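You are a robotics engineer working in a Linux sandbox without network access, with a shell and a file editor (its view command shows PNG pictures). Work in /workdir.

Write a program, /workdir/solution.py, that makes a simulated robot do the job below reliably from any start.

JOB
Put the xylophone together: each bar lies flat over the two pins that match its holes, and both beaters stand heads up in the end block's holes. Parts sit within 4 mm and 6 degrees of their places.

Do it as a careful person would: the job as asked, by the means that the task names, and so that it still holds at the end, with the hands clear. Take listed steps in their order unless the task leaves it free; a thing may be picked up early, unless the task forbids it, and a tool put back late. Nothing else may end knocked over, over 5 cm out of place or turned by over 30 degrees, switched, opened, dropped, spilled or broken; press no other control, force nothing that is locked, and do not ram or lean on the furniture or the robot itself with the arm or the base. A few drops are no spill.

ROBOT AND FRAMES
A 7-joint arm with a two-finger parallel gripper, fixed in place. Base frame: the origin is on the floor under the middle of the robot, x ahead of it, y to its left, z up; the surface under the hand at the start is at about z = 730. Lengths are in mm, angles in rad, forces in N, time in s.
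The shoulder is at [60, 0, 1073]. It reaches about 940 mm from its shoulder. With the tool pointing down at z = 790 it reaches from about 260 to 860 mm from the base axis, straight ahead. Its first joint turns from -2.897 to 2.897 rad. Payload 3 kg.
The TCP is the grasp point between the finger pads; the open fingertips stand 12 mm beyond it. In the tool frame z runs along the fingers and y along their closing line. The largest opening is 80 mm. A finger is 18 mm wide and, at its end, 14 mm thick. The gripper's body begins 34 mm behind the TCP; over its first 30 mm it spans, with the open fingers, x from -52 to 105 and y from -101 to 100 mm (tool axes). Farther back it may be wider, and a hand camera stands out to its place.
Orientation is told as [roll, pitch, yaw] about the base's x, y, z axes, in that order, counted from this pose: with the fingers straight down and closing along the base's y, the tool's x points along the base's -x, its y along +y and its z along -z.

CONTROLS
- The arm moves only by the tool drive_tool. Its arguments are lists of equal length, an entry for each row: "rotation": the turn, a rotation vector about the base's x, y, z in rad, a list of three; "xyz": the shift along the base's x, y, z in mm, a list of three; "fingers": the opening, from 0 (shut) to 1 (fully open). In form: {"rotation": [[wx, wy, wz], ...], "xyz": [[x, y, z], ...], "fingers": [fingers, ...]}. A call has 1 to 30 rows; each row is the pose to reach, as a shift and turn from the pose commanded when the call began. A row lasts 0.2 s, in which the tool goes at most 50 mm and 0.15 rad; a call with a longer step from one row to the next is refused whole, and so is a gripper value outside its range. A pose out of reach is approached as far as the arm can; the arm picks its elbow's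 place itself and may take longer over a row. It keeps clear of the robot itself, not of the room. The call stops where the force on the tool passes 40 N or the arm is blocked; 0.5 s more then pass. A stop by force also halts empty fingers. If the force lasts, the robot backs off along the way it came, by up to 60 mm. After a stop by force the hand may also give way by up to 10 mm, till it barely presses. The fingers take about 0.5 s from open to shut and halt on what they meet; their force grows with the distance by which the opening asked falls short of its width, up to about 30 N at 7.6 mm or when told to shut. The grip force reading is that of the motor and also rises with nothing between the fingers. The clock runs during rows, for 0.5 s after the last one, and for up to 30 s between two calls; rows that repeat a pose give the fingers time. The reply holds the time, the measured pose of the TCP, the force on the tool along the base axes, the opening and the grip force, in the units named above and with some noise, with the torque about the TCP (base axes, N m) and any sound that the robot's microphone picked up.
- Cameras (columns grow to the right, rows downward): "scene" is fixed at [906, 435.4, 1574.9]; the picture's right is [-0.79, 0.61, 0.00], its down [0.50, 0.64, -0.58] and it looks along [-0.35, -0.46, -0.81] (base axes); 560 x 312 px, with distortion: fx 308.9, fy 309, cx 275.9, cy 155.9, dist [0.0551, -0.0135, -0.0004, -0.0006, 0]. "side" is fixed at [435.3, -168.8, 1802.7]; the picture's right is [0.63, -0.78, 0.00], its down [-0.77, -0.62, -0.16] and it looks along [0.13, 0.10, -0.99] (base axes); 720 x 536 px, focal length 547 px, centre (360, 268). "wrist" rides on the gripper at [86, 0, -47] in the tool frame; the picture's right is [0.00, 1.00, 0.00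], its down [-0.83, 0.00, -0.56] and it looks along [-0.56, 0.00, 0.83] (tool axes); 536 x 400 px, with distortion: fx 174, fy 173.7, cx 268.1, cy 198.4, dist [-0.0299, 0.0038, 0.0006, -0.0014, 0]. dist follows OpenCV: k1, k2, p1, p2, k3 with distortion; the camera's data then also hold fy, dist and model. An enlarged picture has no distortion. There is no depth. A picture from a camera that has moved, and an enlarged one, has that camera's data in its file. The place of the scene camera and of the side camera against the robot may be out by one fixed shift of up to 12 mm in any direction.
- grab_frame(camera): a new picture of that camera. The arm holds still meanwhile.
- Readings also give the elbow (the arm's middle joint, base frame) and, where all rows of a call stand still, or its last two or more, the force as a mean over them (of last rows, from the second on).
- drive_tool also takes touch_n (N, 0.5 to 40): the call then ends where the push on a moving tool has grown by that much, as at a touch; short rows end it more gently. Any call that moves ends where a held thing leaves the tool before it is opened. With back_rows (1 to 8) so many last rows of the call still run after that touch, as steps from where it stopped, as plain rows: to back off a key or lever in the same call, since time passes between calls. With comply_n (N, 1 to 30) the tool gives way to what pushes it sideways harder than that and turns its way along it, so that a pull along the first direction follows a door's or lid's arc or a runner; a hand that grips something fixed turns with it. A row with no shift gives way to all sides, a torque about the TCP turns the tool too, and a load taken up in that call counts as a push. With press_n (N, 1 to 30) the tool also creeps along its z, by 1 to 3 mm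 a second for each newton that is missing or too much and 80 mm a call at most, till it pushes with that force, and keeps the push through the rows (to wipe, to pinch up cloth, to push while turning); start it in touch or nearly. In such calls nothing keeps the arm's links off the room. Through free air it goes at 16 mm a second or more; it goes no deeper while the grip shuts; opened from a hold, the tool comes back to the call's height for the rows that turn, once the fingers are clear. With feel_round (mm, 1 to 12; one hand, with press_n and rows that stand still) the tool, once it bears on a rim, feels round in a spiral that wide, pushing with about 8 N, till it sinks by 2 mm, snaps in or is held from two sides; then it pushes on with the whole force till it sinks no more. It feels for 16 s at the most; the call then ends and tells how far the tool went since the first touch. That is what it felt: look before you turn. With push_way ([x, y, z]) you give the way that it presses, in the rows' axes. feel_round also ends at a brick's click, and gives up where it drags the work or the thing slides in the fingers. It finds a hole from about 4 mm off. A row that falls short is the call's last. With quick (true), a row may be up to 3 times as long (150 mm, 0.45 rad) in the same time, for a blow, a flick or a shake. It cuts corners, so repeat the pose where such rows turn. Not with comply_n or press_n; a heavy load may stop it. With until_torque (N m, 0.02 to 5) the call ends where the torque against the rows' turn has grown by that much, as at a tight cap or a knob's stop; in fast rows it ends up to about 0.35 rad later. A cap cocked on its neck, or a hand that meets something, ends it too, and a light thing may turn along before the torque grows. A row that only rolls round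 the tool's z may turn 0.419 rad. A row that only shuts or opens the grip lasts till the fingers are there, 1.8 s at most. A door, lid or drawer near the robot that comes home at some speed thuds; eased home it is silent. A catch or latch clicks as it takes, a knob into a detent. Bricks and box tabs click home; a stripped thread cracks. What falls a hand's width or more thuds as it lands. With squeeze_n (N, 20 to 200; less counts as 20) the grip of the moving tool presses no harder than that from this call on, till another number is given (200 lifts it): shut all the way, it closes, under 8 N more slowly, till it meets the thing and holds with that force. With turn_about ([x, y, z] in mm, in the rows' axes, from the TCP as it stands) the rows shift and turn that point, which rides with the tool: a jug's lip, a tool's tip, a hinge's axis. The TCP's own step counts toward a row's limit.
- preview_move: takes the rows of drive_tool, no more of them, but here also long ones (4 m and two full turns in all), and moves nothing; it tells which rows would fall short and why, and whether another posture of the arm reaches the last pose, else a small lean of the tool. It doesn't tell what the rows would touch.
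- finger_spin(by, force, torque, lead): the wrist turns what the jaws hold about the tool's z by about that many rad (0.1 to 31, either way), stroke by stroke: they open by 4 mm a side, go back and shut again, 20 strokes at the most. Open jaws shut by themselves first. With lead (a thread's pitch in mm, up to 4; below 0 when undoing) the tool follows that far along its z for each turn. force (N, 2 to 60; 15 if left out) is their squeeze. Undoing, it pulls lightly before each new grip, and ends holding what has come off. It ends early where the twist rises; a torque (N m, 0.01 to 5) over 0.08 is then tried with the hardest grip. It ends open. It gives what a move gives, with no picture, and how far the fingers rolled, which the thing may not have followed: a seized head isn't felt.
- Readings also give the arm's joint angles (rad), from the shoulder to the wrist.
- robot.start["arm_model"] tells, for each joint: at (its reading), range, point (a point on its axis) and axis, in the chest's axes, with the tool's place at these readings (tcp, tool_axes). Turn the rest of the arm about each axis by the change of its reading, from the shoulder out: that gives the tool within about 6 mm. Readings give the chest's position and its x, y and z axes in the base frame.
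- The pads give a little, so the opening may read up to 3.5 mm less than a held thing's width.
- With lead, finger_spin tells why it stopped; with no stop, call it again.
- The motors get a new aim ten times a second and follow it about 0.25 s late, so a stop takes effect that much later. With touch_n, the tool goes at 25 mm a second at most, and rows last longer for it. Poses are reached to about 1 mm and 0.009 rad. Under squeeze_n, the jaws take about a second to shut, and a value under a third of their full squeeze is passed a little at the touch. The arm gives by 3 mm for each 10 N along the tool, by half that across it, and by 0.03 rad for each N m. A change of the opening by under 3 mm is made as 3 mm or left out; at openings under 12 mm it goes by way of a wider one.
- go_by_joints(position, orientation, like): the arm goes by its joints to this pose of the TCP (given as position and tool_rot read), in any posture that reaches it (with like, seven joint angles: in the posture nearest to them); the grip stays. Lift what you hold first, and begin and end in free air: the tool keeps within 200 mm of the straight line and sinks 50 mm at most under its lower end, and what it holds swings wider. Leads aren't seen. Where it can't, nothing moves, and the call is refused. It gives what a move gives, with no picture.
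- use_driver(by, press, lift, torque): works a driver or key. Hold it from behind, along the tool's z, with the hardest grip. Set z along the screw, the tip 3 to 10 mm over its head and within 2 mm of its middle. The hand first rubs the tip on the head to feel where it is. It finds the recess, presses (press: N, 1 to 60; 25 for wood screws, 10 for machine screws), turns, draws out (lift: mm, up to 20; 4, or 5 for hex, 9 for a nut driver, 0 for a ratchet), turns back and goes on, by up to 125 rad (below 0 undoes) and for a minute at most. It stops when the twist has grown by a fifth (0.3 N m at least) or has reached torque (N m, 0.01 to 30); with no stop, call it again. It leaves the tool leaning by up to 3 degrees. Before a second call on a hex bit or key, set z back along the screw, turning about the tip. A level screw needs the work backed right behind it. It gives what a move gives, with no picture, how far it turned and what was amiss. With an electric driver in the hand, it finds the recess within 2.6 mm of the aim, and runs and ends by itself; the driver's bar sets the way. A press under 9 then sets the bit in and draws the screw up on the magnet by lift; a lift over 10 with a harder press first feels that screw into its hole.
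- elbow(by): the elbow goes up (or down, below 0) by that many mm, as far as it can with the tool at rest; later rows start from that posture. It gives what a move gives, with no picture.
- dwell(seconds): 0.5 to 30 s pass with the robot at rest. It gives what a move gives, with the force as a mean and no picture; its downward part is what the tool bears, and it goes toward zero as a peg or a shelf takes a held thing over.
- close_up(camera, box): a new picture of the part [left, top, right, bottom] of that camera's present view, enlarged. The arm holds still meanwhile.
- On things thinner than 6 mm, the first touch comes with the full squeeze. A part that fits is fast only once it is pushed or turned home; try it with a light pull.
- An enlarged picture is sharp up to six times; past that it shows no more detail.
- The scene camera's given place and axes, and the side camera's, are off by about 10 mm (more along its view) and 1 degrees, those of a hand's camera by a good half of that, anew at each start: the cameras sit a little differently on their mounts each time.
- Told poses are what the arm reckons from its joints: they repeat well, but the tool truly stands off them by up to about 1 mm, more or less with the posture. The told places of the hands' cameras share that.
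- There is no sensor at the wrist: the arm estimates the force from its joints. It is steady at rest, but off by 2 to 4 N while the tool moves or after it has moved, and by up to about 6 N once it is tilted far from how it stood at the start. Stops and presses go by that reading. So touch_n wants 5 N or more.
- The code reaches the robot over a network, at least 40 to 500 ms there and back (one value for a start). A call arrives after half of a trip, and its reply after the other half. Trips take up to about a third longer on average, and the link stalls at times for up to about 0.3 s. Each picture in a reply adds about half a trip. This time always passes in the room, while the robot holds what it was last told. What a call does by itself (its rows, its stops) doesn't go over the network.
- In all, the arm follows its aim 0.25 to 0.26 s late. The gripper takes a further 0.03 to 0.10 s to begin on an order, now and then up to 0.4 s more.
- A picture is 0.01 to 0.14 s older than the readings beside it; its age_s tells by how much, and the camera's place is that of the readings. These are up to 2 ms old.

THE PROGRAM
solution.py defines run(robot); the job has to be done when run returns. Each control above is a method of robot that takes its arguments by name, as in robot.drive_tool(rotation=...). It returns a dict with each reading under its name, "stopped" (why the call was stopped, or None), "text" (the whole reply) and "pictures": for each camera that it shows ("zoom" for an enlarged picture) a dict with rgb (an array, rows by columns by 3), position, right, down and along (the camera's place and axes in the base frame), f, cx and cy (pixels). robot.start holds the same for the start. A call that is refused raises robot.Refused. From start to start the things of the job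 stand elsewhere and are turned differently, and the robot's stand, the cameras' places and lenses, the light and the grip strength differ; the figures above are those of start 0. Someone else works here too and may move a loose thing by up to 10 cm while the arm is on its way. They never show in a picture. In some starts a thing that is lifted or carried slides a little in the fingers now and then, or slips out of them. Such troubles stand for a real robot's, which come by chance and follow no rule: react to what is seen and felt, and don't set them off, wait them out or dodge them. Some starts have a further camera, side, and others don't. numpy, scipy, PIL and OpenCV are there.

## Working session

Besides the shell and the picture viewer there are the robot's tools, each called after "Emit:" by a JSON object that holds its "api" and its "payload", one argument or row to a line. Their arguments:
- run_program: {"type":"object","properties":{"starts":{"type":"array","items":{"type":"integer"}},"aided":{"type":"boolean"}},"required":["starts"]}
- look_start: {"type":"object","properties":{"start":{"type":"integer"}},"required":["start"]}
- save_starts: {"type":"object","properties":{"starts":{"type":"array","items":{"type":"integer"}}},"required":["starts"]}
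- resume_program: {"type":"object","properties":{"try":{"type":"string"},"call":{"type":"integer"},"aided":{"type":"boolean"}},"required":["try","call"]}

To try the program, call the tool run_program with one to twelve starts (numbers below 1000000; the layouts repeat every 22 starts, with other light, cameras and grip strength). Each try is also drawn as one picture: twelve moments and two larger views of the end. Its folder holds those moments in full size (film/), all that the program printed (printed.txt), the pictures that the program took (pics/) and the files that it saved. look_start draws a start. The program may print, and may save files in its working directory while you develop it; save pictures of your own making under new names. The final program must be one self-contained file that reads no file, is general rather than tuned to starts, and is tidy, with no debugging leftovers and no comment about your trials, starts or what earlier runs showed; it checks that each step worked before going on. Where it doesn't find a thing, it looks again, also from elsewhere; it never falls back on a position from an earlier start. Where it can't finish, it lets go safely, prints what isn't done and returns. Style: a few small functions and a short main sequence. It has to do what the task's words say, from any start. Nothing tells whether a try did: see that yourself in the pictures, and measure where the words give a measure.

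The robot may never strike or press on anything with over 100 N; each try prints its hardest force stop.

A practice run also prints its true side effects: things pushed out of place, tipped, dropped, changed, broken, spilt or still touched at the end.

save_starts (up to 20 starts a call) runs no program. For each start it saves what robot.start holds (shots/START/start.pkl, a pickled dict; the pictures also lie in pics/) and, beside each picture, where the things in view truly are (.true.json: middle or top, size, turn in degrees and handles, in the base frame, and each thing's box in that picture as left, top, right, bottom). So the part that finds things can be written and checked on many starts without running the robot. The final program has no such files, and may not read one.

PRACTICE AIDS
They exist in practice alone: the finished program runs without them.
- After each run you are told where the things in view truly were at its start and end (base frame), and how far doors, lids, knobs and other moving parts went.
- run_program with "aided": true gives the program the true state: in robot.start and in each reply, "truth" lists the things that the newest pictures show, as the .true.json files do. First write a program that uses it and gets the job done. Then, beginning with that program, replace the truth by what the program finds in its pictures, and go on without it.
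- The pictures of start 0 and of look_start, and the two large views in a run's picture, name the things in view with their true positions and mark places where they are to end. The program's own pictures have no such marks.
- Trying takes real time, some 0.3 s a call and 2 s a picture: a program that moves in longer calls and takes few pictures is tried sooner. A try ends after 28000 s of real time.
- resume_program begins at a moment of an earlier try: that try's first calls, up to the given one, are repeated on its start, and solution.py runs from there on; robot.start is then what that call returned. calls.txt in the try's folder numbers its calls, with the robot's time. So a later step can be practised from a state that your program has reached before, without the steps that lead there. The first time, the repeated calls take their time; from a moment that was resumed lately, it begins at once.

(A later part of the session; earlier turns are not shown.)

View /workdir/m_wrist0.png

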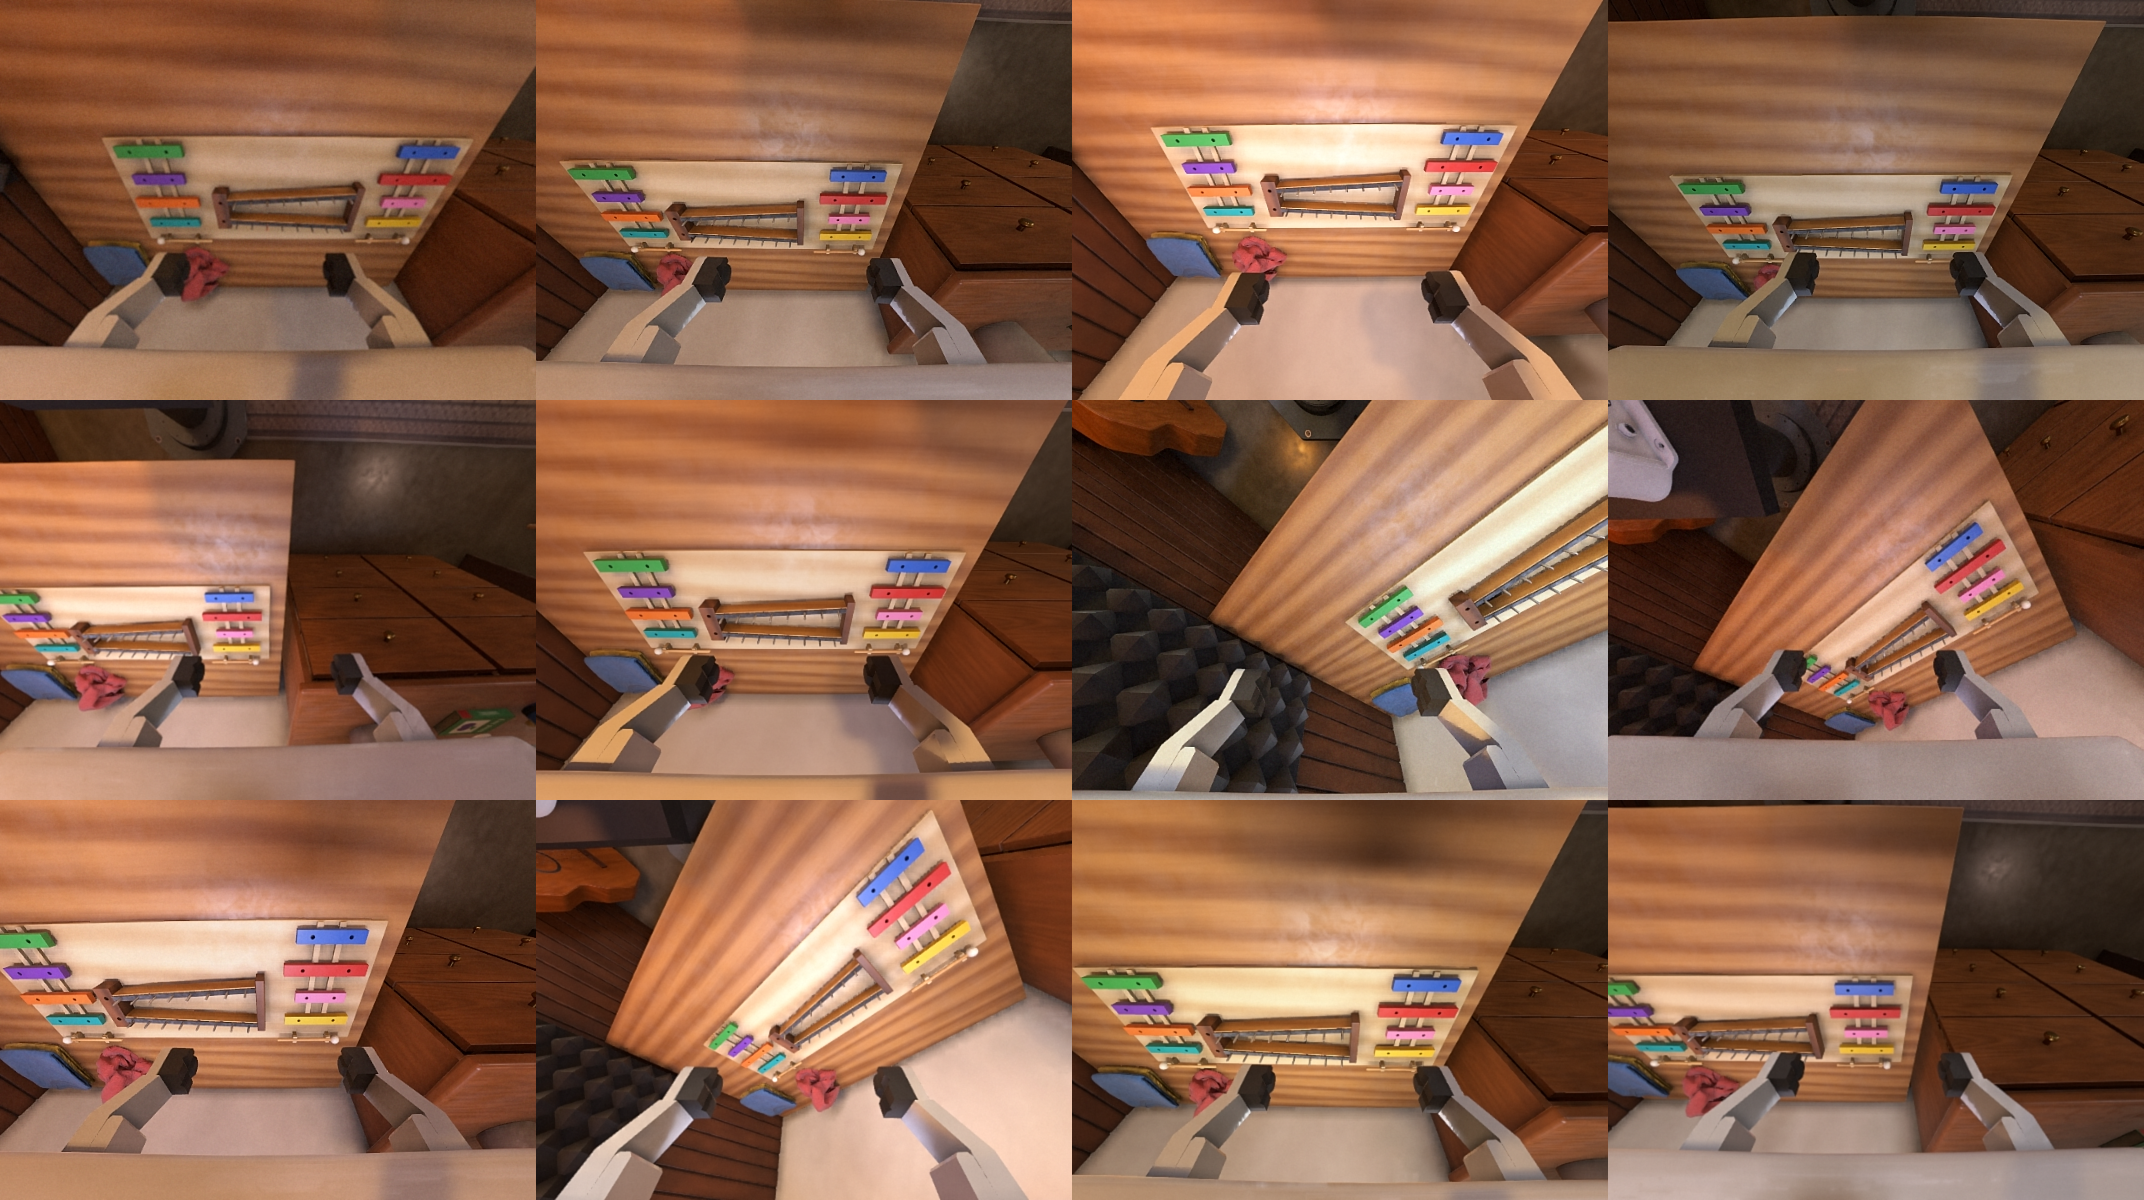

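View /workdir/m_scene1.png

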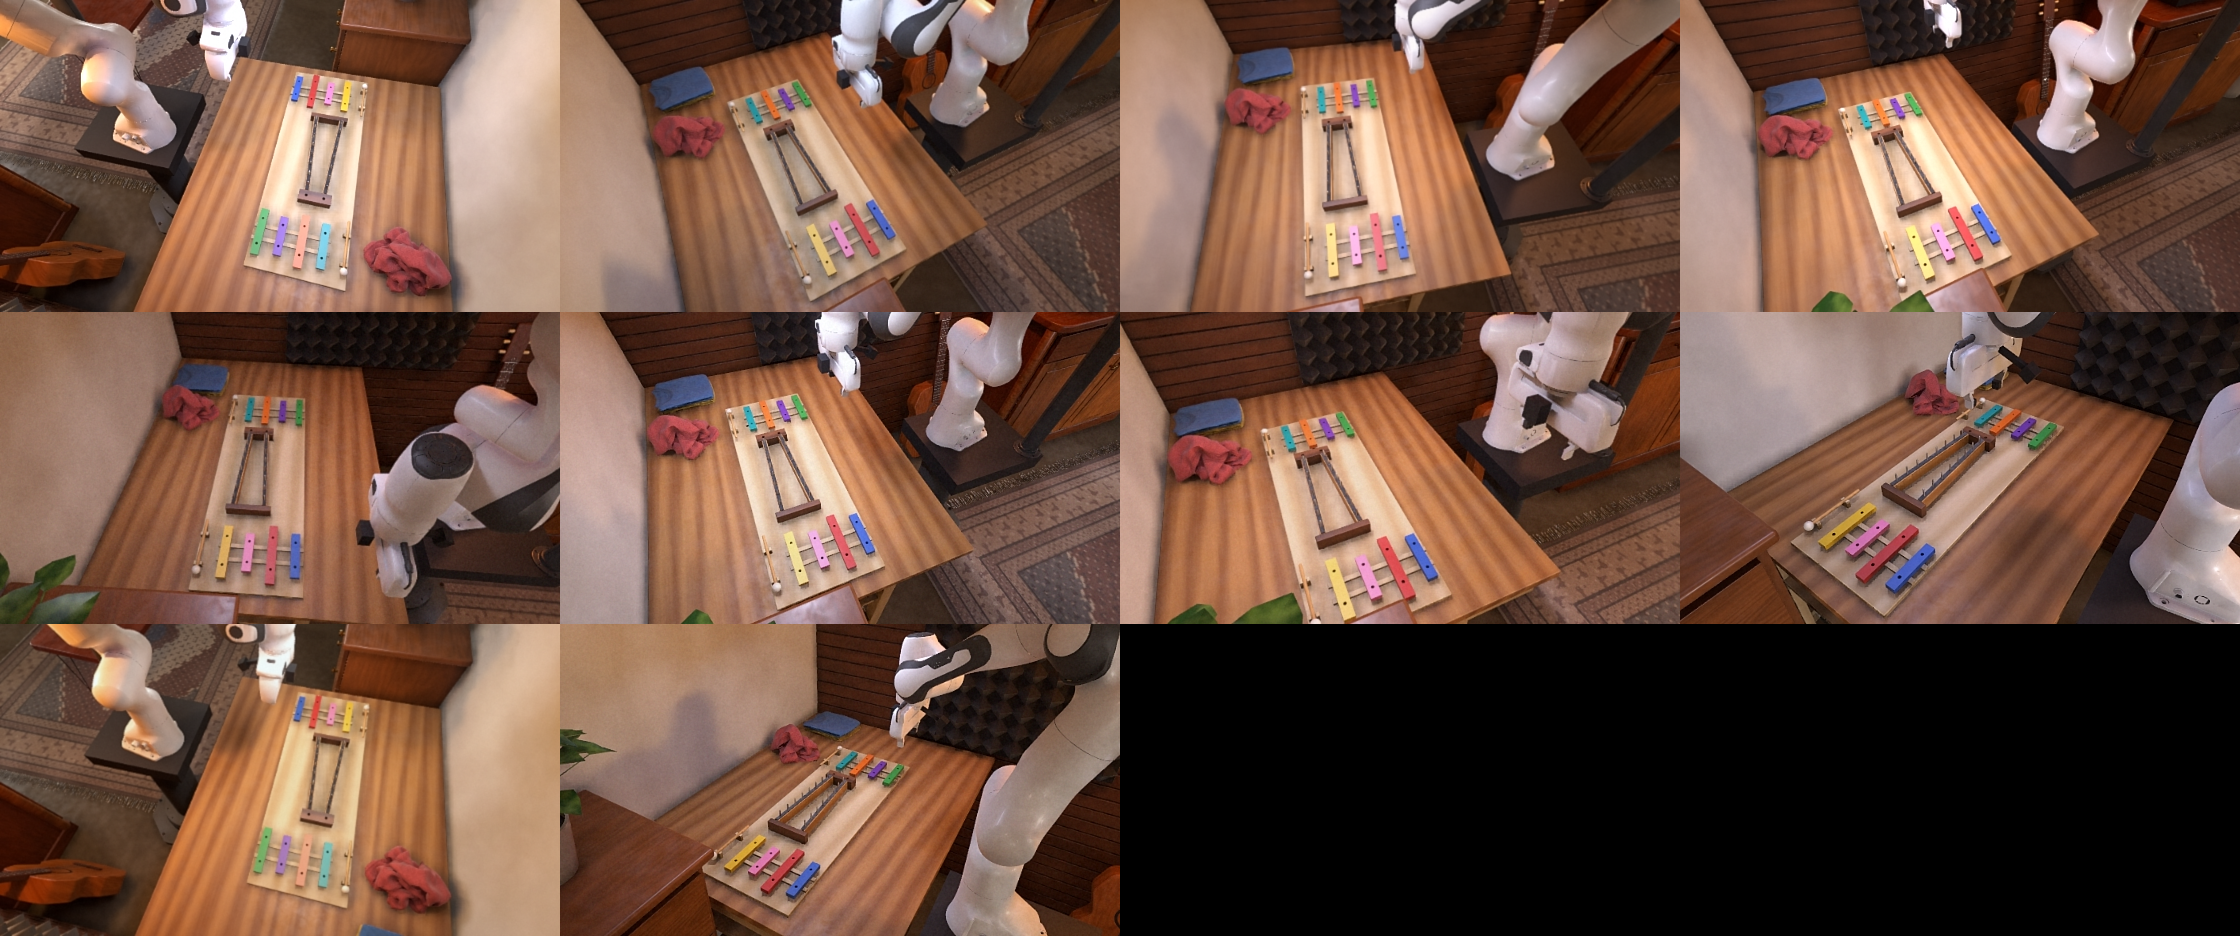

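```bash
cd /workdir; python3 - <<'E'
import pickle,numpy as np
from scipy.spatial.transform import Rotation as Ro
np.set_printoptions(precision=3,suppress=True,linewidth=200)
R0=np.diag([-1.,1,-1])
for s in range(22):
    st=pickle.load(open(f'shots/{s}/start.pkl','rb'))
    R=Ro.from_euler('xyz',st['tool_rot']).as_matrix()@R0
    w=st['pictures']['wrist']
    print(s,R.T@(np.array(w['position'])-st['position']),R.T@w['along'],R.T@w['right'],w['f'],w['cx'],w['cy'],w.get('dist'),st['joint angles'])
print(w.keys())
E
cat > solution.py <<'E'
import numpy as np, pickle
from scipy.spatial.transform import Rotation as Ro
R0=np.diag([-1.,1,-1])
def run(robot):
    st={'r':robot.start}
    def pose():
        r=st['r']; return np.array(r['position']),Ro.from_euler('xyz',r['tool_rot'])
    def go(p,rot,f=1.0):
        p0,r0=pose(); d=np.array(p)-p0; w=(rot*r0.inv()).as_rotvec()
        n=int(max(np.linalg.norm(d)/45,np.linalg.norm(w)/0.14))+1
        k=np.r_[np.arange(1,n+1)/n,1][:,None]
        st['r']=robot.drive_tool(rotation=(k*w).tolist(),xyz=(k*d).tolist(),fingers=[f]*len(k))
        print(st['r']['text'], list(st['r'].get('pictures',{})))
    I=Ro.identity()
    go([677,-80,900],I)
    r=robot.grab_frame(camera='wrist'); print(r['text'])
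    r=robot.close_up(camera='wrist',box=[134,100,402,300]); print(r['text']); print({k:v for k,v in r['pictures']['zoom'].items() if k!='rgb'})
    go([677,-220,880],I)
    robot.grab_frame(camera='wrist')
    robot.close_up(camera='wrist',box=[200,150,334,250])
    go([677,40,860],I)
    robot.close_up(camera='wrist',box=[168,130,368,280])
    go([760,205,850],I)
    robot.grab_frame(camera='wrist')
    robot.close_up(camera='wrist',box=[134,100,402,300])
    go([597,215,850],I)
    robot.close_up(camera='wrist',box=[134,100,402,300])
    go([500,0,1000],I)
    robot.close_up(camera='side',box=[300,140,500,310])
    robot.close_up(camera='scene',box=[170,120,290,230])
E
```

```text
0 [ 85.502   1.029 -47.3  ] [-0.562  0.     0.827] [0.002 1.    0.001] 174.0 268.1 198.4 [-0.03   0.004  0.001 -0.001  0.   ] [0.094, -0.255, -0.368, 2.365, -0.106, 1.018, -0.206]
1 [ 85.5   1.  -46.9] [-0.561 -0.001  0.828] [0.001 1.    0.002] 174.0 268.1 198.4 [-0.03   0.004  0.001 -0.001  0.   ] [0.38, -0.592, 0.023, 2.667, 0.014, 1.066, 0.391]
2 [ 85.494   0.9   -47.029] [-0.562 -0.001  0.827] [-0.002  1.     0.   ] 174.0 268.1 198.4 [-0.03   0.004  0.001 -0.001  0.   ] [0.049, -0.293, 0.024, 2.332, 0.009, 1.105, 0.07]
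3 [ 85.494   0.7   -47.129] [-0.563 -0.     0.826] [-0.  1. -0.] 174.0 268.1 198.4 [-0.03   0.004  0.001 -0.001  0.   ] [0.168, -0.545, -0.002, 2.686, 0.0, 1.002, 0.168]
4 [ 85.402   0.929 -46.9  ] [-0.562 -0.001  0.827] [0.001 1.    0.001] 174.0 268.1 198.4 [-0.03   0.004  0.001 -0.001  0.   ] [0.749, -0.328, 0.028, 2.402, 0.01, 1.066, 0.77]
5 [ 85.598   0.971 -46.9  ] [-0.561 -0.001  0.828] [-0.001  1.    -0.   ] 174.0 268.1 198.4 [-0.03   0.004  0.001 -0.001  0.   ] [-0.161, -0.349, -0.019, 2.529, -0.009, 0.962, -0.176]
6 [ 85.694   1.2   -47.029] [-0.564 -0.001  0.826] [0.001 1.    0.002] 174.0 268.1 198.4 [-0.03   0.004  0.001 -0.001  0.   ] [0.176, -0.318, 0.009, 2.505, 0.003, 0.955, 0.182]
7 [ 85.298   0.956 -46.8  ] [-0.563 -0.     0.827] [0.001 1.    0.001] 174.0 268.1 198.4 [-0.03   0.004  0.001 -0.001  0.   ] [1.262, -0.269, 0.007, 2.389, 0.002, 1.023, 1.265]
8 [ 85.5   0.8 -47.1] [-0.563  0.001  0.827] [-0.     1.    -0.001] 174.0 268.1 198.4 [-0.03   0.004  0.001 -0.001  0.   ] [0.108, -0.168, 0.002, 2.393, 0.0, 0.916, 0.11]
9 [ 85.6   0.7 -47.1] [-0.564 -0.001  0.826] [-0.002  1.    -0.   ] 174.0 268.1 198.4 [-0.03   0.004  0.001 -0.001  0.   ] [1.038, -0.131, 0.007, 2.143, 0.0, 1.129, 1.045]
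10 [ 85.7   0.8 -47. ] [-0.561  0.     0.828] [-0.001  1.    -0.   ] 174.0 268.1 198.4 [-0.03   0.004  0.001 -0.001  0.   ] [0.372, -0.257, 0.0, 2.557, 0.0, 0.841, 0.372]
11 [ 85.598   0.877 -47.302] [-0.562  0.001  0.827] [ 0.     1.    -0.002] 174.0 268.1 198.4 [-0.03   0.004  0.001 -0.001  0.   ] [0.564, -0.284, 0.012, 2.505, 0.003, 0.922, 0.572]
12 [ 85.6   0.7 -47. ] [-0.56   0.001  0.829] [ 0.001  1.    -0.   ] 174.0 268.1 198.4 [-0.03   0.004  0.001 -0.001  0.   ] [0.328, -0.7, -0.106, 2.686, -0.075, 1.154, 0.278]
13 [ 85.496   0.629 -47.129] [-0.562 -0.001  0.827] [-0.001  1.     0.001] 174.0 268.1 198.4 [-0.03   0.004  0.001 -0.001  0.   ] [-0.023, -0.3, -0.023, 2.608, -0.009, 0.838, -0.037]
14 [ 85.602   0.929 -46.8  ] [-0.563 -0.002  0.827] [0.    1.    0.003] 174.0 268.1 198.4 [-0.03   0.004  0.001 -0.001  0.   ] [-0.672, -0.346, -0.033, 2.649, -0.016, 0.836, -0.691]
15 [ 85.399   0.471 -47.   ] [-0.561  0.     0.828] [-0.001  1.    -0.001] 174.0 268.1 198.4 [-0.03   0.004  0.001 -0.001  0.   ] [0.127, -0.442, -0.813, 2.44, -0.367, 1.045, -0.447]
16 [ 85.697   0.665 -46.627] [-0.564  0.     0.826] [ 0.001  1.    -0.   ] 174.0 268.1 198.4 [-0.03   0.004  0.001 -0.001  0.   ] [0.723, -0.239, 0.016, 2.519, 0.007, 0.862, 0.737]
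17 [ 85.506   0.8   -47.271] [-0.562  0.002  0.827] [ 0.     1.    -0.002] 174.0 268.1 198.4 [-0.03   0.004  0.001 -0.001  0.   ] [-0.073, -0.332, -0.031, 2.489, -0.012, 0.984, -0.096]
18 [ 87.202   0.826 -45.9  ] [-0.561  0.001  0.828] [ 0.002  1.    -0.   ] 174.0 268.1 198.4 [-0.03   0.004  0.001 -0.001  0.   ] [0.941, -0.262, 0.003, 2.327, 0.002, 1.077, 0.946]
19 [ 85.7   1.2 -46.9] [-0.563 -0.     0.827] [-0.  1.  0.] 174.0 268.1 198.4 [-0.03   0.004  0.001 -0.001  0.   ] [0.152, -0.346, 0.003, 2.491, 0.002, 0.997, 0.155]
20 [ 84.7   0.8 -45.7] [-0.562 -0.002  0.827] [-0.     1.     0.002] 174.0 268.1 198.4 [-0.03   0.004  0.001 -0.001  0.   ] [0.178, -0.316, 0.002, 2.519, 0.0, 0.939, 0.18]
21 [ 85.7   0.9 -47.1] [-0.561  0.001  0.828] [ 0.001  1.    -0.001] 174.0 268.1 198.4 [-0.03   0.004  0.001 -0.001  0.   ] [0.131, -0.396, -0.841, 2.482, -0.358, 0.963, -0.459]
dict_keys(['position', 'right', 'down', 'along', 'f', 'cx', 'cy', 'fy', 'dist', 'model', 'age_s', 'rgb'])
```

Emit:
{"api": "run_program", "payload": {
  "starts": [0],
  "aided": true
}}

```text
start 0: the program ran to its end; ended at 15 s after 16 calls; force stops 0; side effects: none; picture: runs/003_start0/film.png
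truly, at the start (base frame, mm): red xylophone bar middle [597.0, 215.0, 755.0], turned -90.0 degrees; orange xylophone bar middle [662.0, -375.0, 755.0], turned -90.0 degrees; yellow xylophone bar middle [727.0, 215.0, 755.0], turned -90.0 degrees; green xylophone bar middle [532.0, -375.0, 755.0], turned -90.0 degrees; teal xylophone bar middle [727.0, -375.0, 755.0], turned -90.0 degrees; blue xylophone bar middle [532.0, 215.0, 755.0], turned -90.0 degrees; purple xylophone bar middle [597.0, -375.0, 755.0], turned -90.0 degrees; pink xylophone bar middle [662.0, 215.0, 755.0], turned -90.0 degrees; xylophone beater middle [793.0, 205.0, 762.0], turned 0.0 degrees; xylophone beater middle [793.0, -365.0, 762.0], turned 180.0 degrees; xylophone frame middle [677.0, -80.0, 774.0], turned -90.0 degrees; plywood board middle [657.0, -80.0, 746.0], turned -90.0 degrees
truly, at the end (base frame, mm): red xylophone bar middle [597.0, 215.0, 755.0], turned -90.0 degrees; orange xylophone bar middle [662.0, -375.0, 755.0], turned -90.0 degrees; yellow xylophone bar middle [727.0, 215.0, 755.0], turned -90.0 degrees; green xylophone bar middle [532.0, -375.0, 755.0], turned -90.0 degrees; teal xylophone bar middle [727.0, -375.0, 755.0], turned -90.0 degrees; blue xylophone bar middle [532.0, 215.0, 755.0], turned -90.0 degrees; purple xylophone bar middle [597.0, -375.0, 755.0], turned -90.0 degrees; pink xylophone bar middle [662.0, 215.0, 755.0], turned -90.0 degrees; xylophone beater middle [793.0, 205.0, 762.0], turned 0.0 degrees; xylophone beater middle [793.0, -365.0, 762.0], turned 180.0 degrees; xylophone frame middle [677.0, -80.0, 774.0], turned -90.0 degrees; plywood board middle [657.0, -80.0, 746.0], turned -90.0 degrees
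[[1.0, 0.0, 0.0], [0.0, 1.0, 0.0], [0.0, 0.0, 1.0]] []
taken
1.92 times; it has an f, cx and cy of its own
{'position': array([591.5, -79.3, 946.8]), 'right': array([-7.0e-04,  1.0e+00, -1.8e-03]), 'down': array([0.8265, 0.0016, 0.5629]), 'along': array([ 0.5629, -0.0011, -0.8265]), 'f': 333.9, 'cx': 267.0, 'cy': 194.8, 'age_s': 0.035}
time: 4.3
position: [676.6, -219.9, 880.3]
tool_rot: [0.0, 0.0, 0.0]
contact_force: [1.0, -0.1, 0.7]
moment: [-0.25, 0.13, 0.0]
gripper_width: 80.1
gripper_force: 0.1
joint angles: [-0.084, 0.572, -0.286, 1.796, 0.213, 0.803, -0.475]
elbow: [294.9, -43.2, 1296.0]
joints allow a turn about the tool's z of: [2.967, -3.84]
chest position: [-0.1, -0.1, 1073.1]
chest axes: [[1.0, -0.0001, 0.0], [0.0001, 1.0, 0.0], [0.0, 0.0, 1.0]] []
time: 6.9
position: [677.1, 40.4, 860.2]
tool_rot: [0.0, 0.0, 0.0]
contact_force: [1.4, -0.7, 0.4]
moment: [-0.09, 0.07, 0.21]
gripper_width: 80.1
gripper_force: 0.2
joint angles: [0.288, 0.51, -0.23, 1.955, 0.175, 0.695, -0.047]
elbow: [280.1, 46.1, 1310.1]
joints allow a turn about the tool's z of: [2.618, -4.363]
chest position: [-0.1, -0.1, 1073.1]
chest axes: [[1.0, 0.0001, 0.0], [-0.0001, 1.0, 0.0], [0.0, 0.0, 1.0]] []
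time: 9.7
position: [760.4, 203.7, 850.2]
tool_rot: [0.0, 0.0, 0.0]
contact_force: [-1.4, -1.2, -0.2]
moment: [-0.06, -0.09, -0.06]
gripper_width: 80.1
gripper_force: 0.0
joint angles: [0.41, 0.831, -0.168, 1.408, 0.155, 0.916, 0.202]
elbow: [330.0, 102.0, 1225.8]
joints allow a turn about the tool's z of: [2.094, -4.189]
chest position: [-0.1, -0.1, 1073.1]
chest axes: [[1.0, 0.0, 0.0], [0.0, 1.0, 0.0001], [0.0, -0.0001, 1.0]] []
time: 12.5
position: [597.8, 216.0, 850.0]
tool_rot: [0.0, 0.0, -0.002]
contact_force: [0.8, 0.2, -0.1]
moment: [-0.25, 0.04, 0.14]
gripper_width: 80.1
gripper_force: 0.1
joint angles: [0.55, 0.433, -0.166, 2.11, 0.122, 0.606, 0.3]
elbow: [243.0, 96.0, 1326.0]
joints allow a turn about the tool's z of: [2.269, -4.712]
chest position: [-0.1, -0.1, 1073.1]
chest axes: [[1.0, 0.0, 0.0], [0.0, 1.0, 0.0], [0.0, 0.0, 1.0]] []
time: 14.9
position: [498.8, -0.0, 1000.1]
tool_rot: [0.002, -0.002, -0.002]
contact_force: [-0.2, 0.6, 0.1]
moment: [-0.29, 0.02, 0.02]
gripper_width: 80.1
gripper_force: 0.1
joint angles: [0.386, -0.248, -0.386, 2.522, -0.12, 0.852, 0.093]
elbow: [68.8, -30.0, 1397.8]
joints allow a turn about the tool's z of: [2.094, -4.363]
chest position: [-0.1, -0.1, 1073.1]
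chest axes: [[1.0, -0.0001, 0.0], [0.0001, 1.0, 0.0], [0.0, 0.0, 1.0]] []
```

```bash
cd /workdir; ls -R runs/003_start0 | head -80; cat runs/003_start0/calls.txt | cut -c1-200; head -30 runs/003_start0/printed.txt
```

```text
runs/003_start0:
calls.txt
film
film.png
pics
printed.txt
solution.py

runs/003_start0/film:
00_0s.png
01_0s.png
02_7s.png
03_7s.png
04_7s.png
05_7s.png
06_12s.png
07_12s.png
08_12s.png
09_12s.png
10_15s.png
11_15s.png

runs/003_start0/pics:
000_scene.json
000_scene.png
000_side.json
000_side.png
000_wrist.json
000_wrist.png
002_wrist.json
002_wrist.png
003_zoom.json
003_zoom.png
005_wrist.json
005_wrist.png
006_zoom.json
006_zoom.png
009_zoom.json
009_zoom.png
011_wrist.json
011_wrist.png
012_zoom.json
012_zoom.png
015_zoom.json
015_zoom.png
017_zoom.json
017_zoom.png
018_zoom.json
018_zoom.png
1 2.0 s drive_tool
2 2.3 s grab_frame
3 2.5 s close_up
4 4.3 s drive_tool
5 4.5 s grab_frame
6 4.6 s close_up
7 6.9 s drive_tool
8 7.0 s close_up
9 9.7 s drive_tool
10 9.8 s grab_frame
11 10.0 s close_up
12 12.5 s drive_tool
13 12.6 s close_up
14 14.9 s drive_tool
15 15.0 s close_up
16 15.2 s close_up
time: 2.0
position: [677.1, -80.1, 899.5]
tool_rot: [0.0, 0.0, 0.0]
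contact_force: [-1.3, -0.4, 0.2]
moment: [-0.05, -0.14, 0.1]
gripper_width: 80.1
gripper_force: 0.0
joint angles: [0.129, 0.45, -0.274, 1.934, 0.168, 0.778, -0.237]
elbow: [270.1, 5.0, 1323.0]
joints allow a turn about the tool's z of: [2.793, -4.014]
chest position: [0.0, -0.1, 1073.1]
chest axes: [[1.0, 0.0, 0.0], [0.0, 1.0, 0.0], [0.0, 0.0, 1.0]] []
taken
1.92 times; it has an f, cx and cy of its own
{'position': array([591.5, -79.3, 946.8]), 'right': array([-7.0e-04,  1.0e+00, -1.8e-03]), 'down': array([0.8265, 0.0016, 0.5629]), 'along': array([ 0.5629, -0.0011, -0.8265]), 'f': 333.9, 'cx': 267.0, 'cy': 194.8, 'age_s': 0.035}
time: 4.3
position: [676.6, -219.9, 880.3]
tool_rot: [0.0, 0.0, 0.0]
contact_force: [1.0, -0.1, 0.7]
moment: [-0.25, 0.13, 0.0]
gripper_width: 80.1
gripper_force: 0.1
joint angles: [-0.084, 0.572, -0.286, 1.796, 0.213, 0.803, -0.475]
elbow: [294.9, -43.2, 1296.0]
joints allow a turn about the tool's z of: [2.967, -3.84]
chest position: [-0.1, -0.1, 1073.1]
chest axes: [[1.0, -0.0001, 0.0], [0.0001, 1.0, 0.0], [0.0, 0.0, 1.0]] []
time: 6.9
position: [677.1, 40.4, 860.2]
tool_rot: [0.0, 0.0, 0.0]
```

View /workdir/runs/003_start0/film.png

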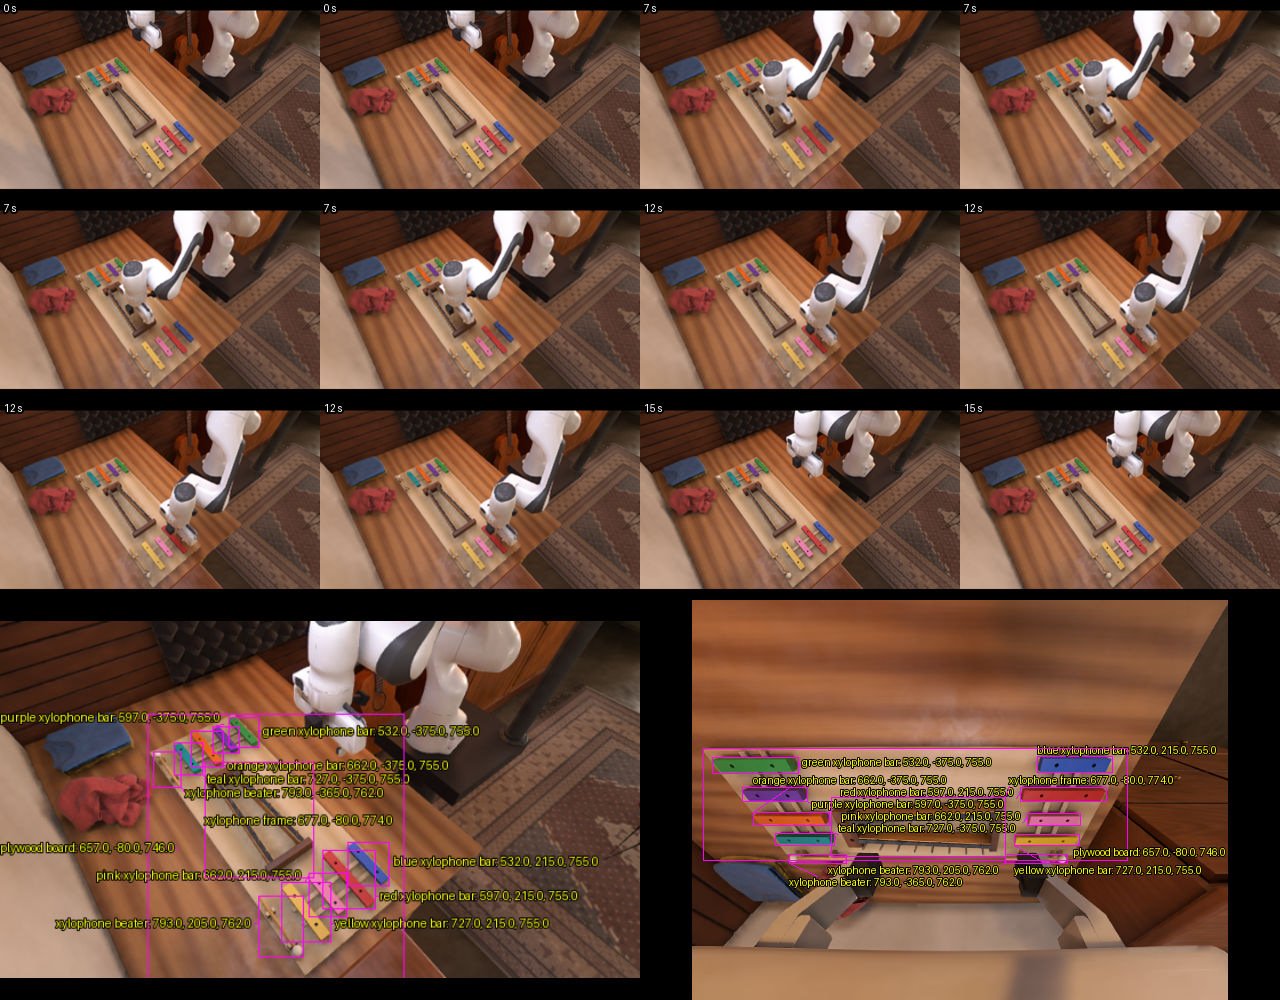

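```bash
cd /workdir; cat > mont.py <<'E'
import sys
from PIL import Image, ImageDraw
out=sys.argv[1]; cols=int(sys.argv[2]); fs=sys.argv[3:]
ims=[Image.open(f).convert('RGB') for f in fs]
w=max(i.size[0] for i in ims); h=max(i.size[1] for i in ims)
M=Image.new('RGB',(w*cols,h*((len(ims)+cols-1)//cols)))
for i,im in enumerate(ims):
    ImageDraw.Draw(im).text((3,3),fs[i].split('/')[-1],fill=(255,255,0))
    M.paste(im,((i%cols)*w,(i//cols)*h))
M.save(out)
E
cd runs/003_start0/pics; python3 ../../../mont.py /workdir/m.png 3 002* 003*.png 005*.png 006*.png 009*.png 011*.png 012*.png 015*.png 017*.png 2>&1 | tail -1;  python3 ../../../mont.py /workdir/m.png 3 002*.png 003*.png 005*.png 006*.png 009*.png 011*.png 012*.png 015*.png 017*.png
```

```text
PIL.UnidentifiedImageError: cannot identify image file '002_wrist.json'
```

View /workdir/m.png

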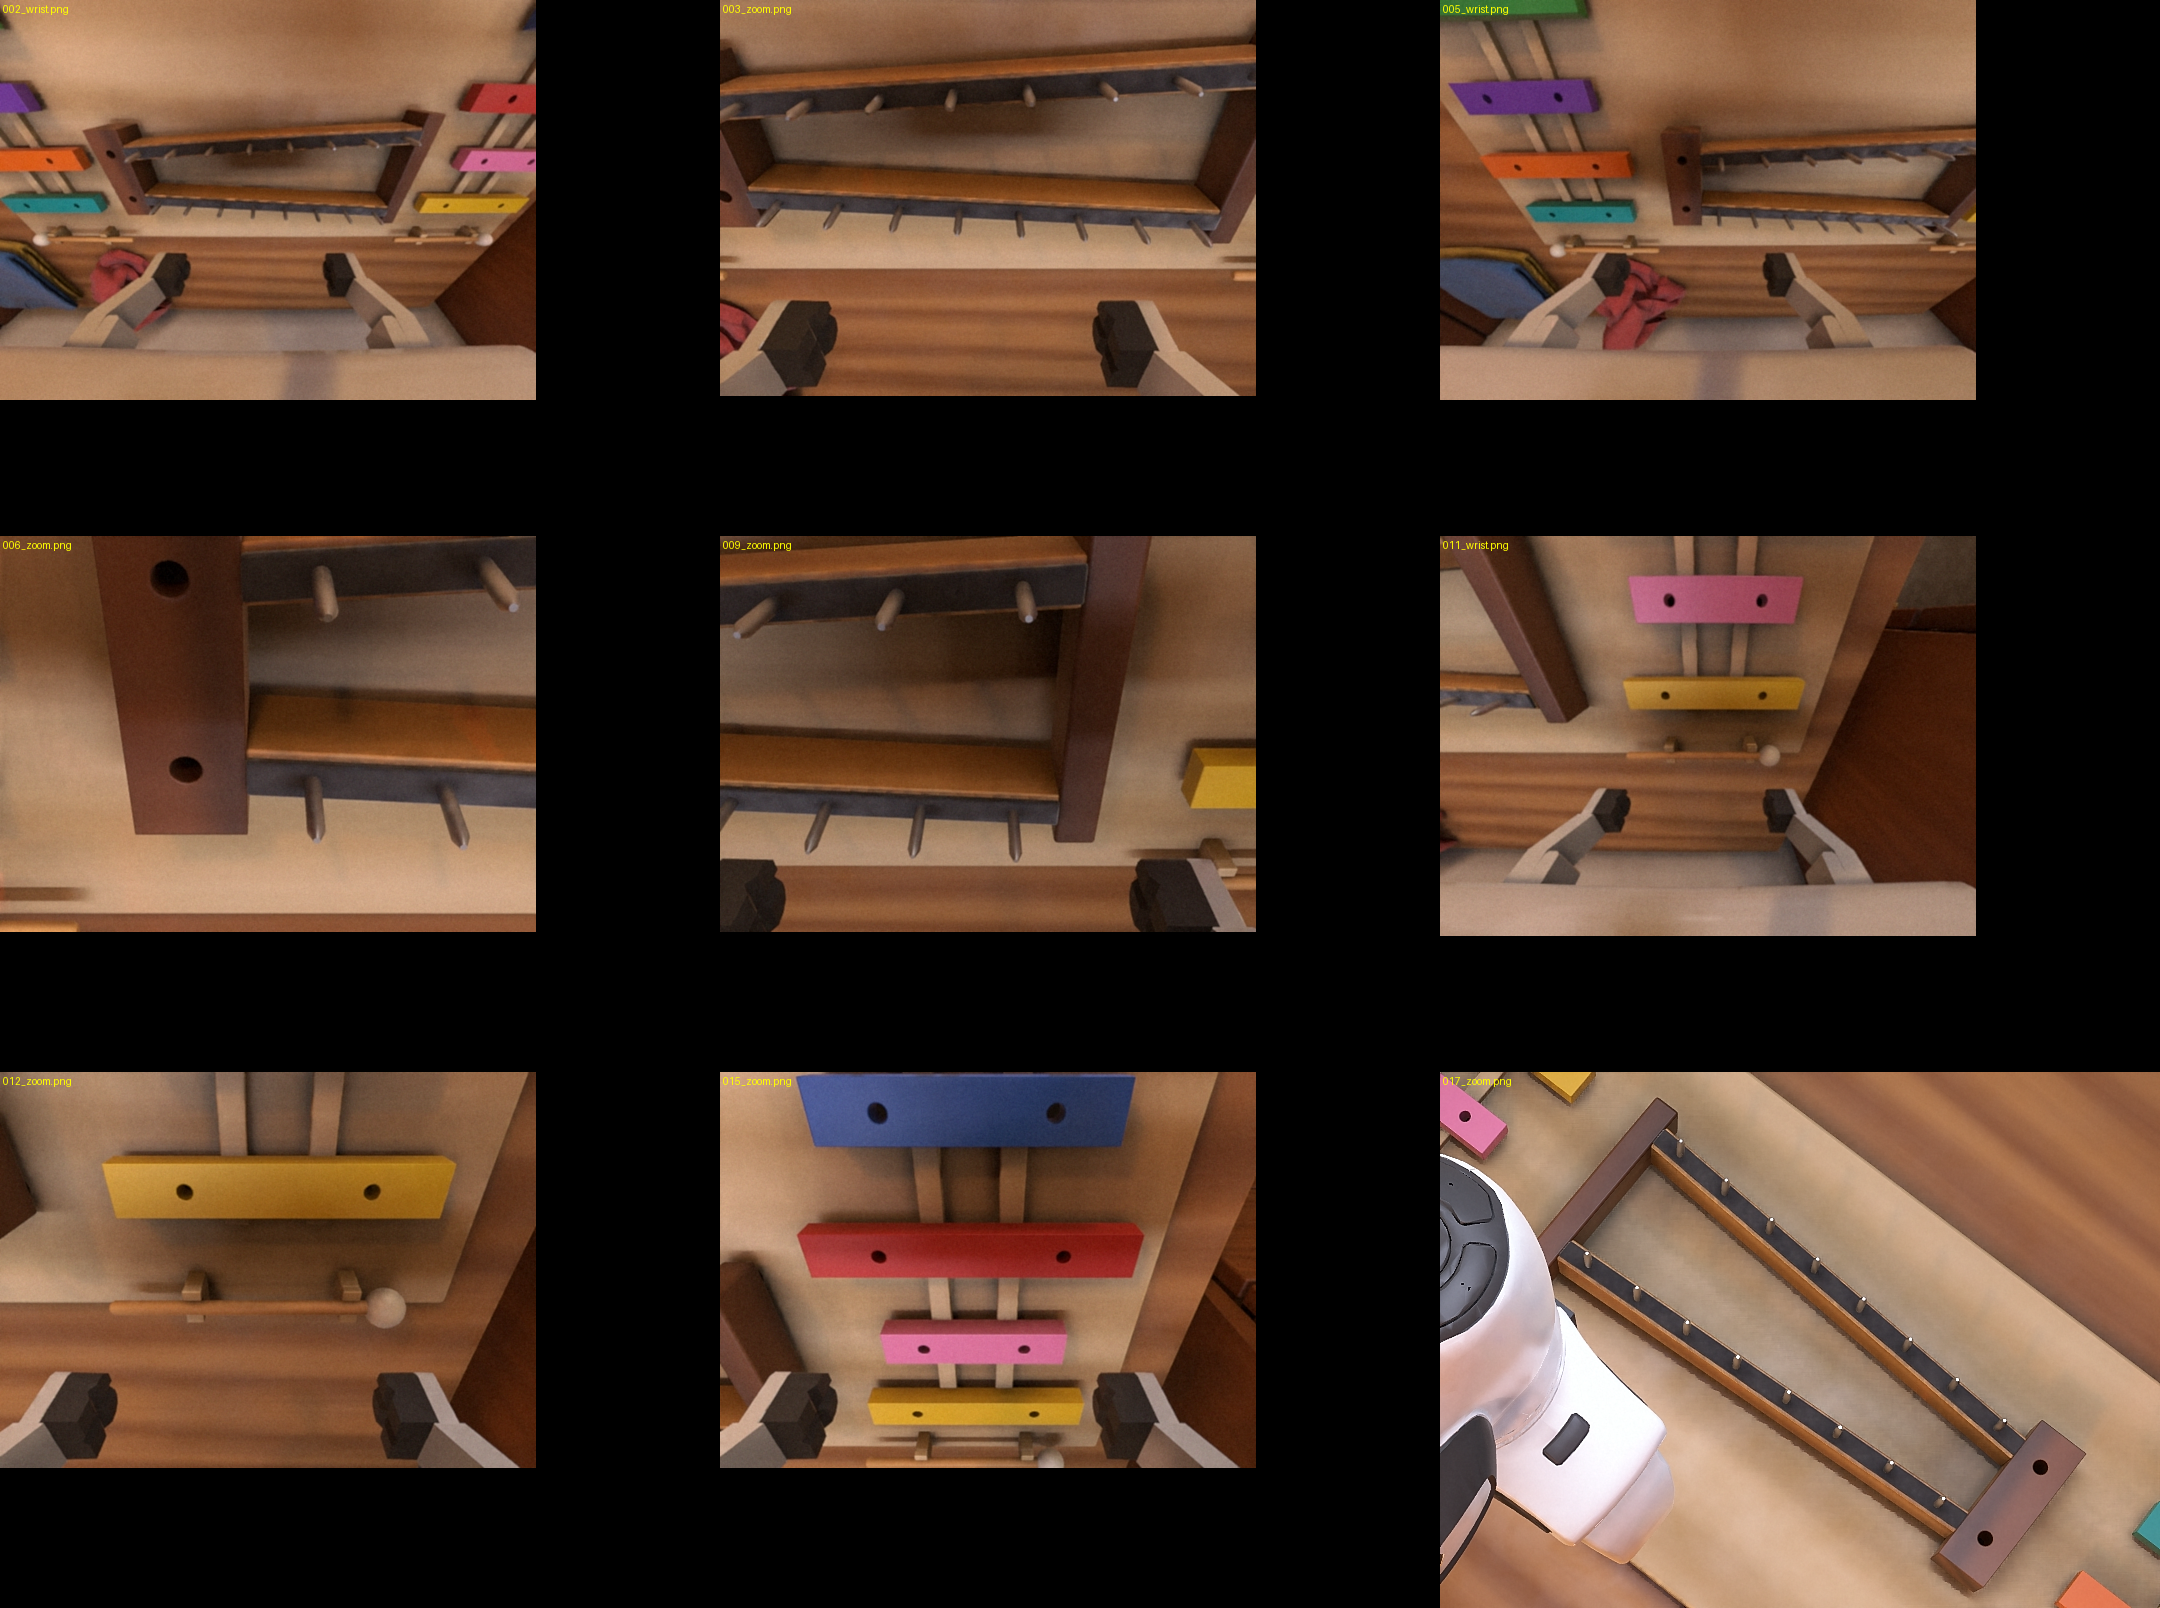

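```bash
cd /workdir; cat runs/003_start0/pics/006_zoom.json; echo; cat > solution.py <<'E'
import numpy as np, pickle, cv2
from scipy.spatial.transform import Rotation as Ro
R0=np.diag([-1.,1,-1])
def run(robot):
    st={'r':robot.start}; log=[]
    def pose():
        r=st['r']; return np.array(r['position']),Ro.from_euler('xyz',r['tool_rot'])
    def go(p,rot,f=1.0):
        p0,r0=pose(); d=np.array(p)-p0; w=(rot*r0.inv()).as_rotvec()
        n=int(max(np.linalg.norm(d)/45,np.linalg.norm(w)/0.14))+1
        k=np.r_[np.arange(1,n+1)/n,1,1][:,None]
        st['r']=robot.drive_tool(rotation=(k*w).tolist(),xyz=(k*d).tolist(),fingers=[f]*len(k))
        if st['r']['stopped']: print(st['r']['stopped'])
    def zoom(P,size,tag):
        p,r=pose(); R=r.as_matrix()@R0
        C=p+R@[85.6,.8,-47]; A=R@np.array([[0,1,0],[-.827,0,-.562],[-.562,0,.827]]).T
        q=A.T@(np.array(P)-C); u=268+174*q[0]/q[2]; v=198+174*q[1]/q[2]
        h=max(size/2*174/q[2],34); w=h*1.34
        u=np.clip(u,w,536-w); v=np.clip(v,h,400-h)
        r=robot.close_up(camera='wrist',box=[int(u-w),int(v-h),int(u+w),int(v+h)])
        log.append(dict(tag=tag,pic=r['pictures']['zoom'],state={k:v for k,v in st['r'].items() if k!='pictures'}))
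        if len(log)==1: print(r.keys())
    def E(r=0,p=0,y=0): return Ro.from_euler('xyz',[r,p,y],degrees=True)
    for tag,p,e in [('a',[700,-200,870],E()),('b',[620,-260,870],E(y=90)),('c',[660,-170,880],E(y=-90)),('d',[560,-190,880],E(p=-25)),('e',[690,-190,870],E(p=20))]:
        go(p,e); zoom([677,-200,795],110,tag+'0'); zoom([677,-90,795],130,tag+'1')
    for tag,p,e in [('f',[700,20,870],E()),('g',[660,-20,870],E(y=90)),('h',[660,40,880],E(y=-90)),('i',[560,20,880],E(p=-25))]:
        go(p,e); zoom([677,30,795],130,tag+'0')
    for tag,p,e in [('j',[650,215,850],E()),('k',[620,170,860],E(y=90)),('l',[620,260,860],E(y=-90)),('m',[520,215,860],E(p=-20)),('n',[640,215,860],E(p=20))]:
        go(p,e); zoom([597,215,762],170,tag+'0')
    go([760,205,850],E()); zoom([793,205,762],130,'o0')
    go([800,205,860],E(p=-15)); zoom([793,150,762],60,'p0'); zoom([793,260,762],60,'p1')
    go([740,230,860],E(y=-90)); zoom([793,205,762],150,'q0')
    go([740,180,860],E(y=90)); zoom([793,205,762],150,'r0')
    go([600,0,950],E(),0.3); zoom([600,0,950],40,'s0')
    go([600,0,950],E(),0.0); zoom([600,0,950],40,'s1')
    pickle.dump(log,open('log.pkl','wb'))
E
```

```text
{"position": [591.3, -218.8, 927.5], "right": [-0.0012, 1.0, -0.0021], "down": [0.8267, 0.0022, 0.5627], "along": [0.5627, -0.001, -0.8267], "f": 681.7, "cx": 271.8, "cy": 191.6, "age_s": 0.036}
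```

Emit:
{"api": "run_program", "payload": {
  "starts": [0]
}}

```text
start 0: the program crashed; ended at 17 s after 17 calls; force stops 0; side effects: none; picture: runs/004_start0/film.png
truly, at the start (base frame, mm): red xylophone bar middle [597.0, 215.0, 755.0], turned -90.0 degrees; orange xylophone bar middle [662.0, -375.0, 755.0], turned -90.0 degrees; yellow xylophone bar middle [727.0, 215.0, 755.0], turned -90.0 degrees; green xylophone bar middle [532.0, -375.0, 755.0], turned -90.0 degrees; teal xylophone bar middle [727.0, -375.0, 755.0], turned -90.0 degrees; blue xylophone bar middle [532.0, 215.0, 755.0], turned -90.0 degrees; purple xylophone bar middle [597.0, -375.0, 755.0], turned -90.0 degrees; pink xylophone bar middle [662.0, 215.0, 755.0], turned -90.0 degrees; xylophone beater middle [793.0, 205.0, 762.0], turned 0.0 degrees; xylophone beater middle [793.0, -365.0, 762.0], turned 180.0 degrees; xylophone frame middle [677.0, -80.0, 774.0], turned -90.0 degrees; plywood board middle [657.0, -80.0, 746.0], turned -90.0 degrees
truly, at the end (base frame, mm): red xylophone bar middle [597.0, 215.0, 755.0], turned -90.0 degrees; orange xylophone bar middle [662.0, -375.0, 755.0], turned -90.0 degrees; yellow xylophone bar middle [727.0, 215.0, 755.0], turned -90.0 degrees; green xylophone bar middle [532.0, -375.0, 755.0], turned -90.0 degrees; teal xylophone bar middle [727.0, -375.0, 755.0], turned -90.0 degrees; blue xylophone bar middle [532.0, 215.0, 755.0], turned -90.0 degrees; purple xylophone bar middle [597.0, -375.0, 755.0], turned -90.0 degrees; pink xylophone bar middle [662.0, 215.0, 755.0], turned -90.0 degrees; xylophone beater middle [793.0, 205.0, 762.0], turned 0.0 degrees; xylophone beater middle [793.0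, -365.0, 762.0], turned 180.0 degrees; xylophone frame middle [677.0, -80.0, 774.0], turned -90.0 degrees; plywood board middle [657.0, -80.0, 746.0], turned -90.0 degrees; red t-shirt middle [969.0, -367.0, 761.0], its own corners (two of the hem, then the upper outer ends) [[946.0, -396.0, 731.0], [954.0, -332.0, 731.0], [945.0, -280.0, 731.0], [1007.0, -406.0, 731.0]], the middle of its top edge [981.0, -345.0, 788.0], 20% lying open
dict_keys(['stopped', 'text', '2.76 times; it has an f, cx and cy of its own', 'pictures'])
Traceback (most recent call last):
  File "solution.py", line 27, in run
    go(p,e); zoom([677,30,795],130,tag+'0')
             ~~~~^^^^^^^^^^^^^^^^^^^^^^^^^^
  File "solution.py", line 20, in zoom
    r=robot.close_up(camera='wrist',box=[int(u-w),int(v-h),int(u+w),int(v+h)])
Refused: -78 is not a number from 0 to 536
```

```bash
cd /workdir; sed -i 's|h=max(size/2\*174/q\[2\],34)|h=np.clip(size/2*174/q[2],34,199)|' solution.py; grep -n "h=np" solution.py
```

```text
18:        h=np.clip(size/2*174/q[2],34,199); w=h*1.34
```

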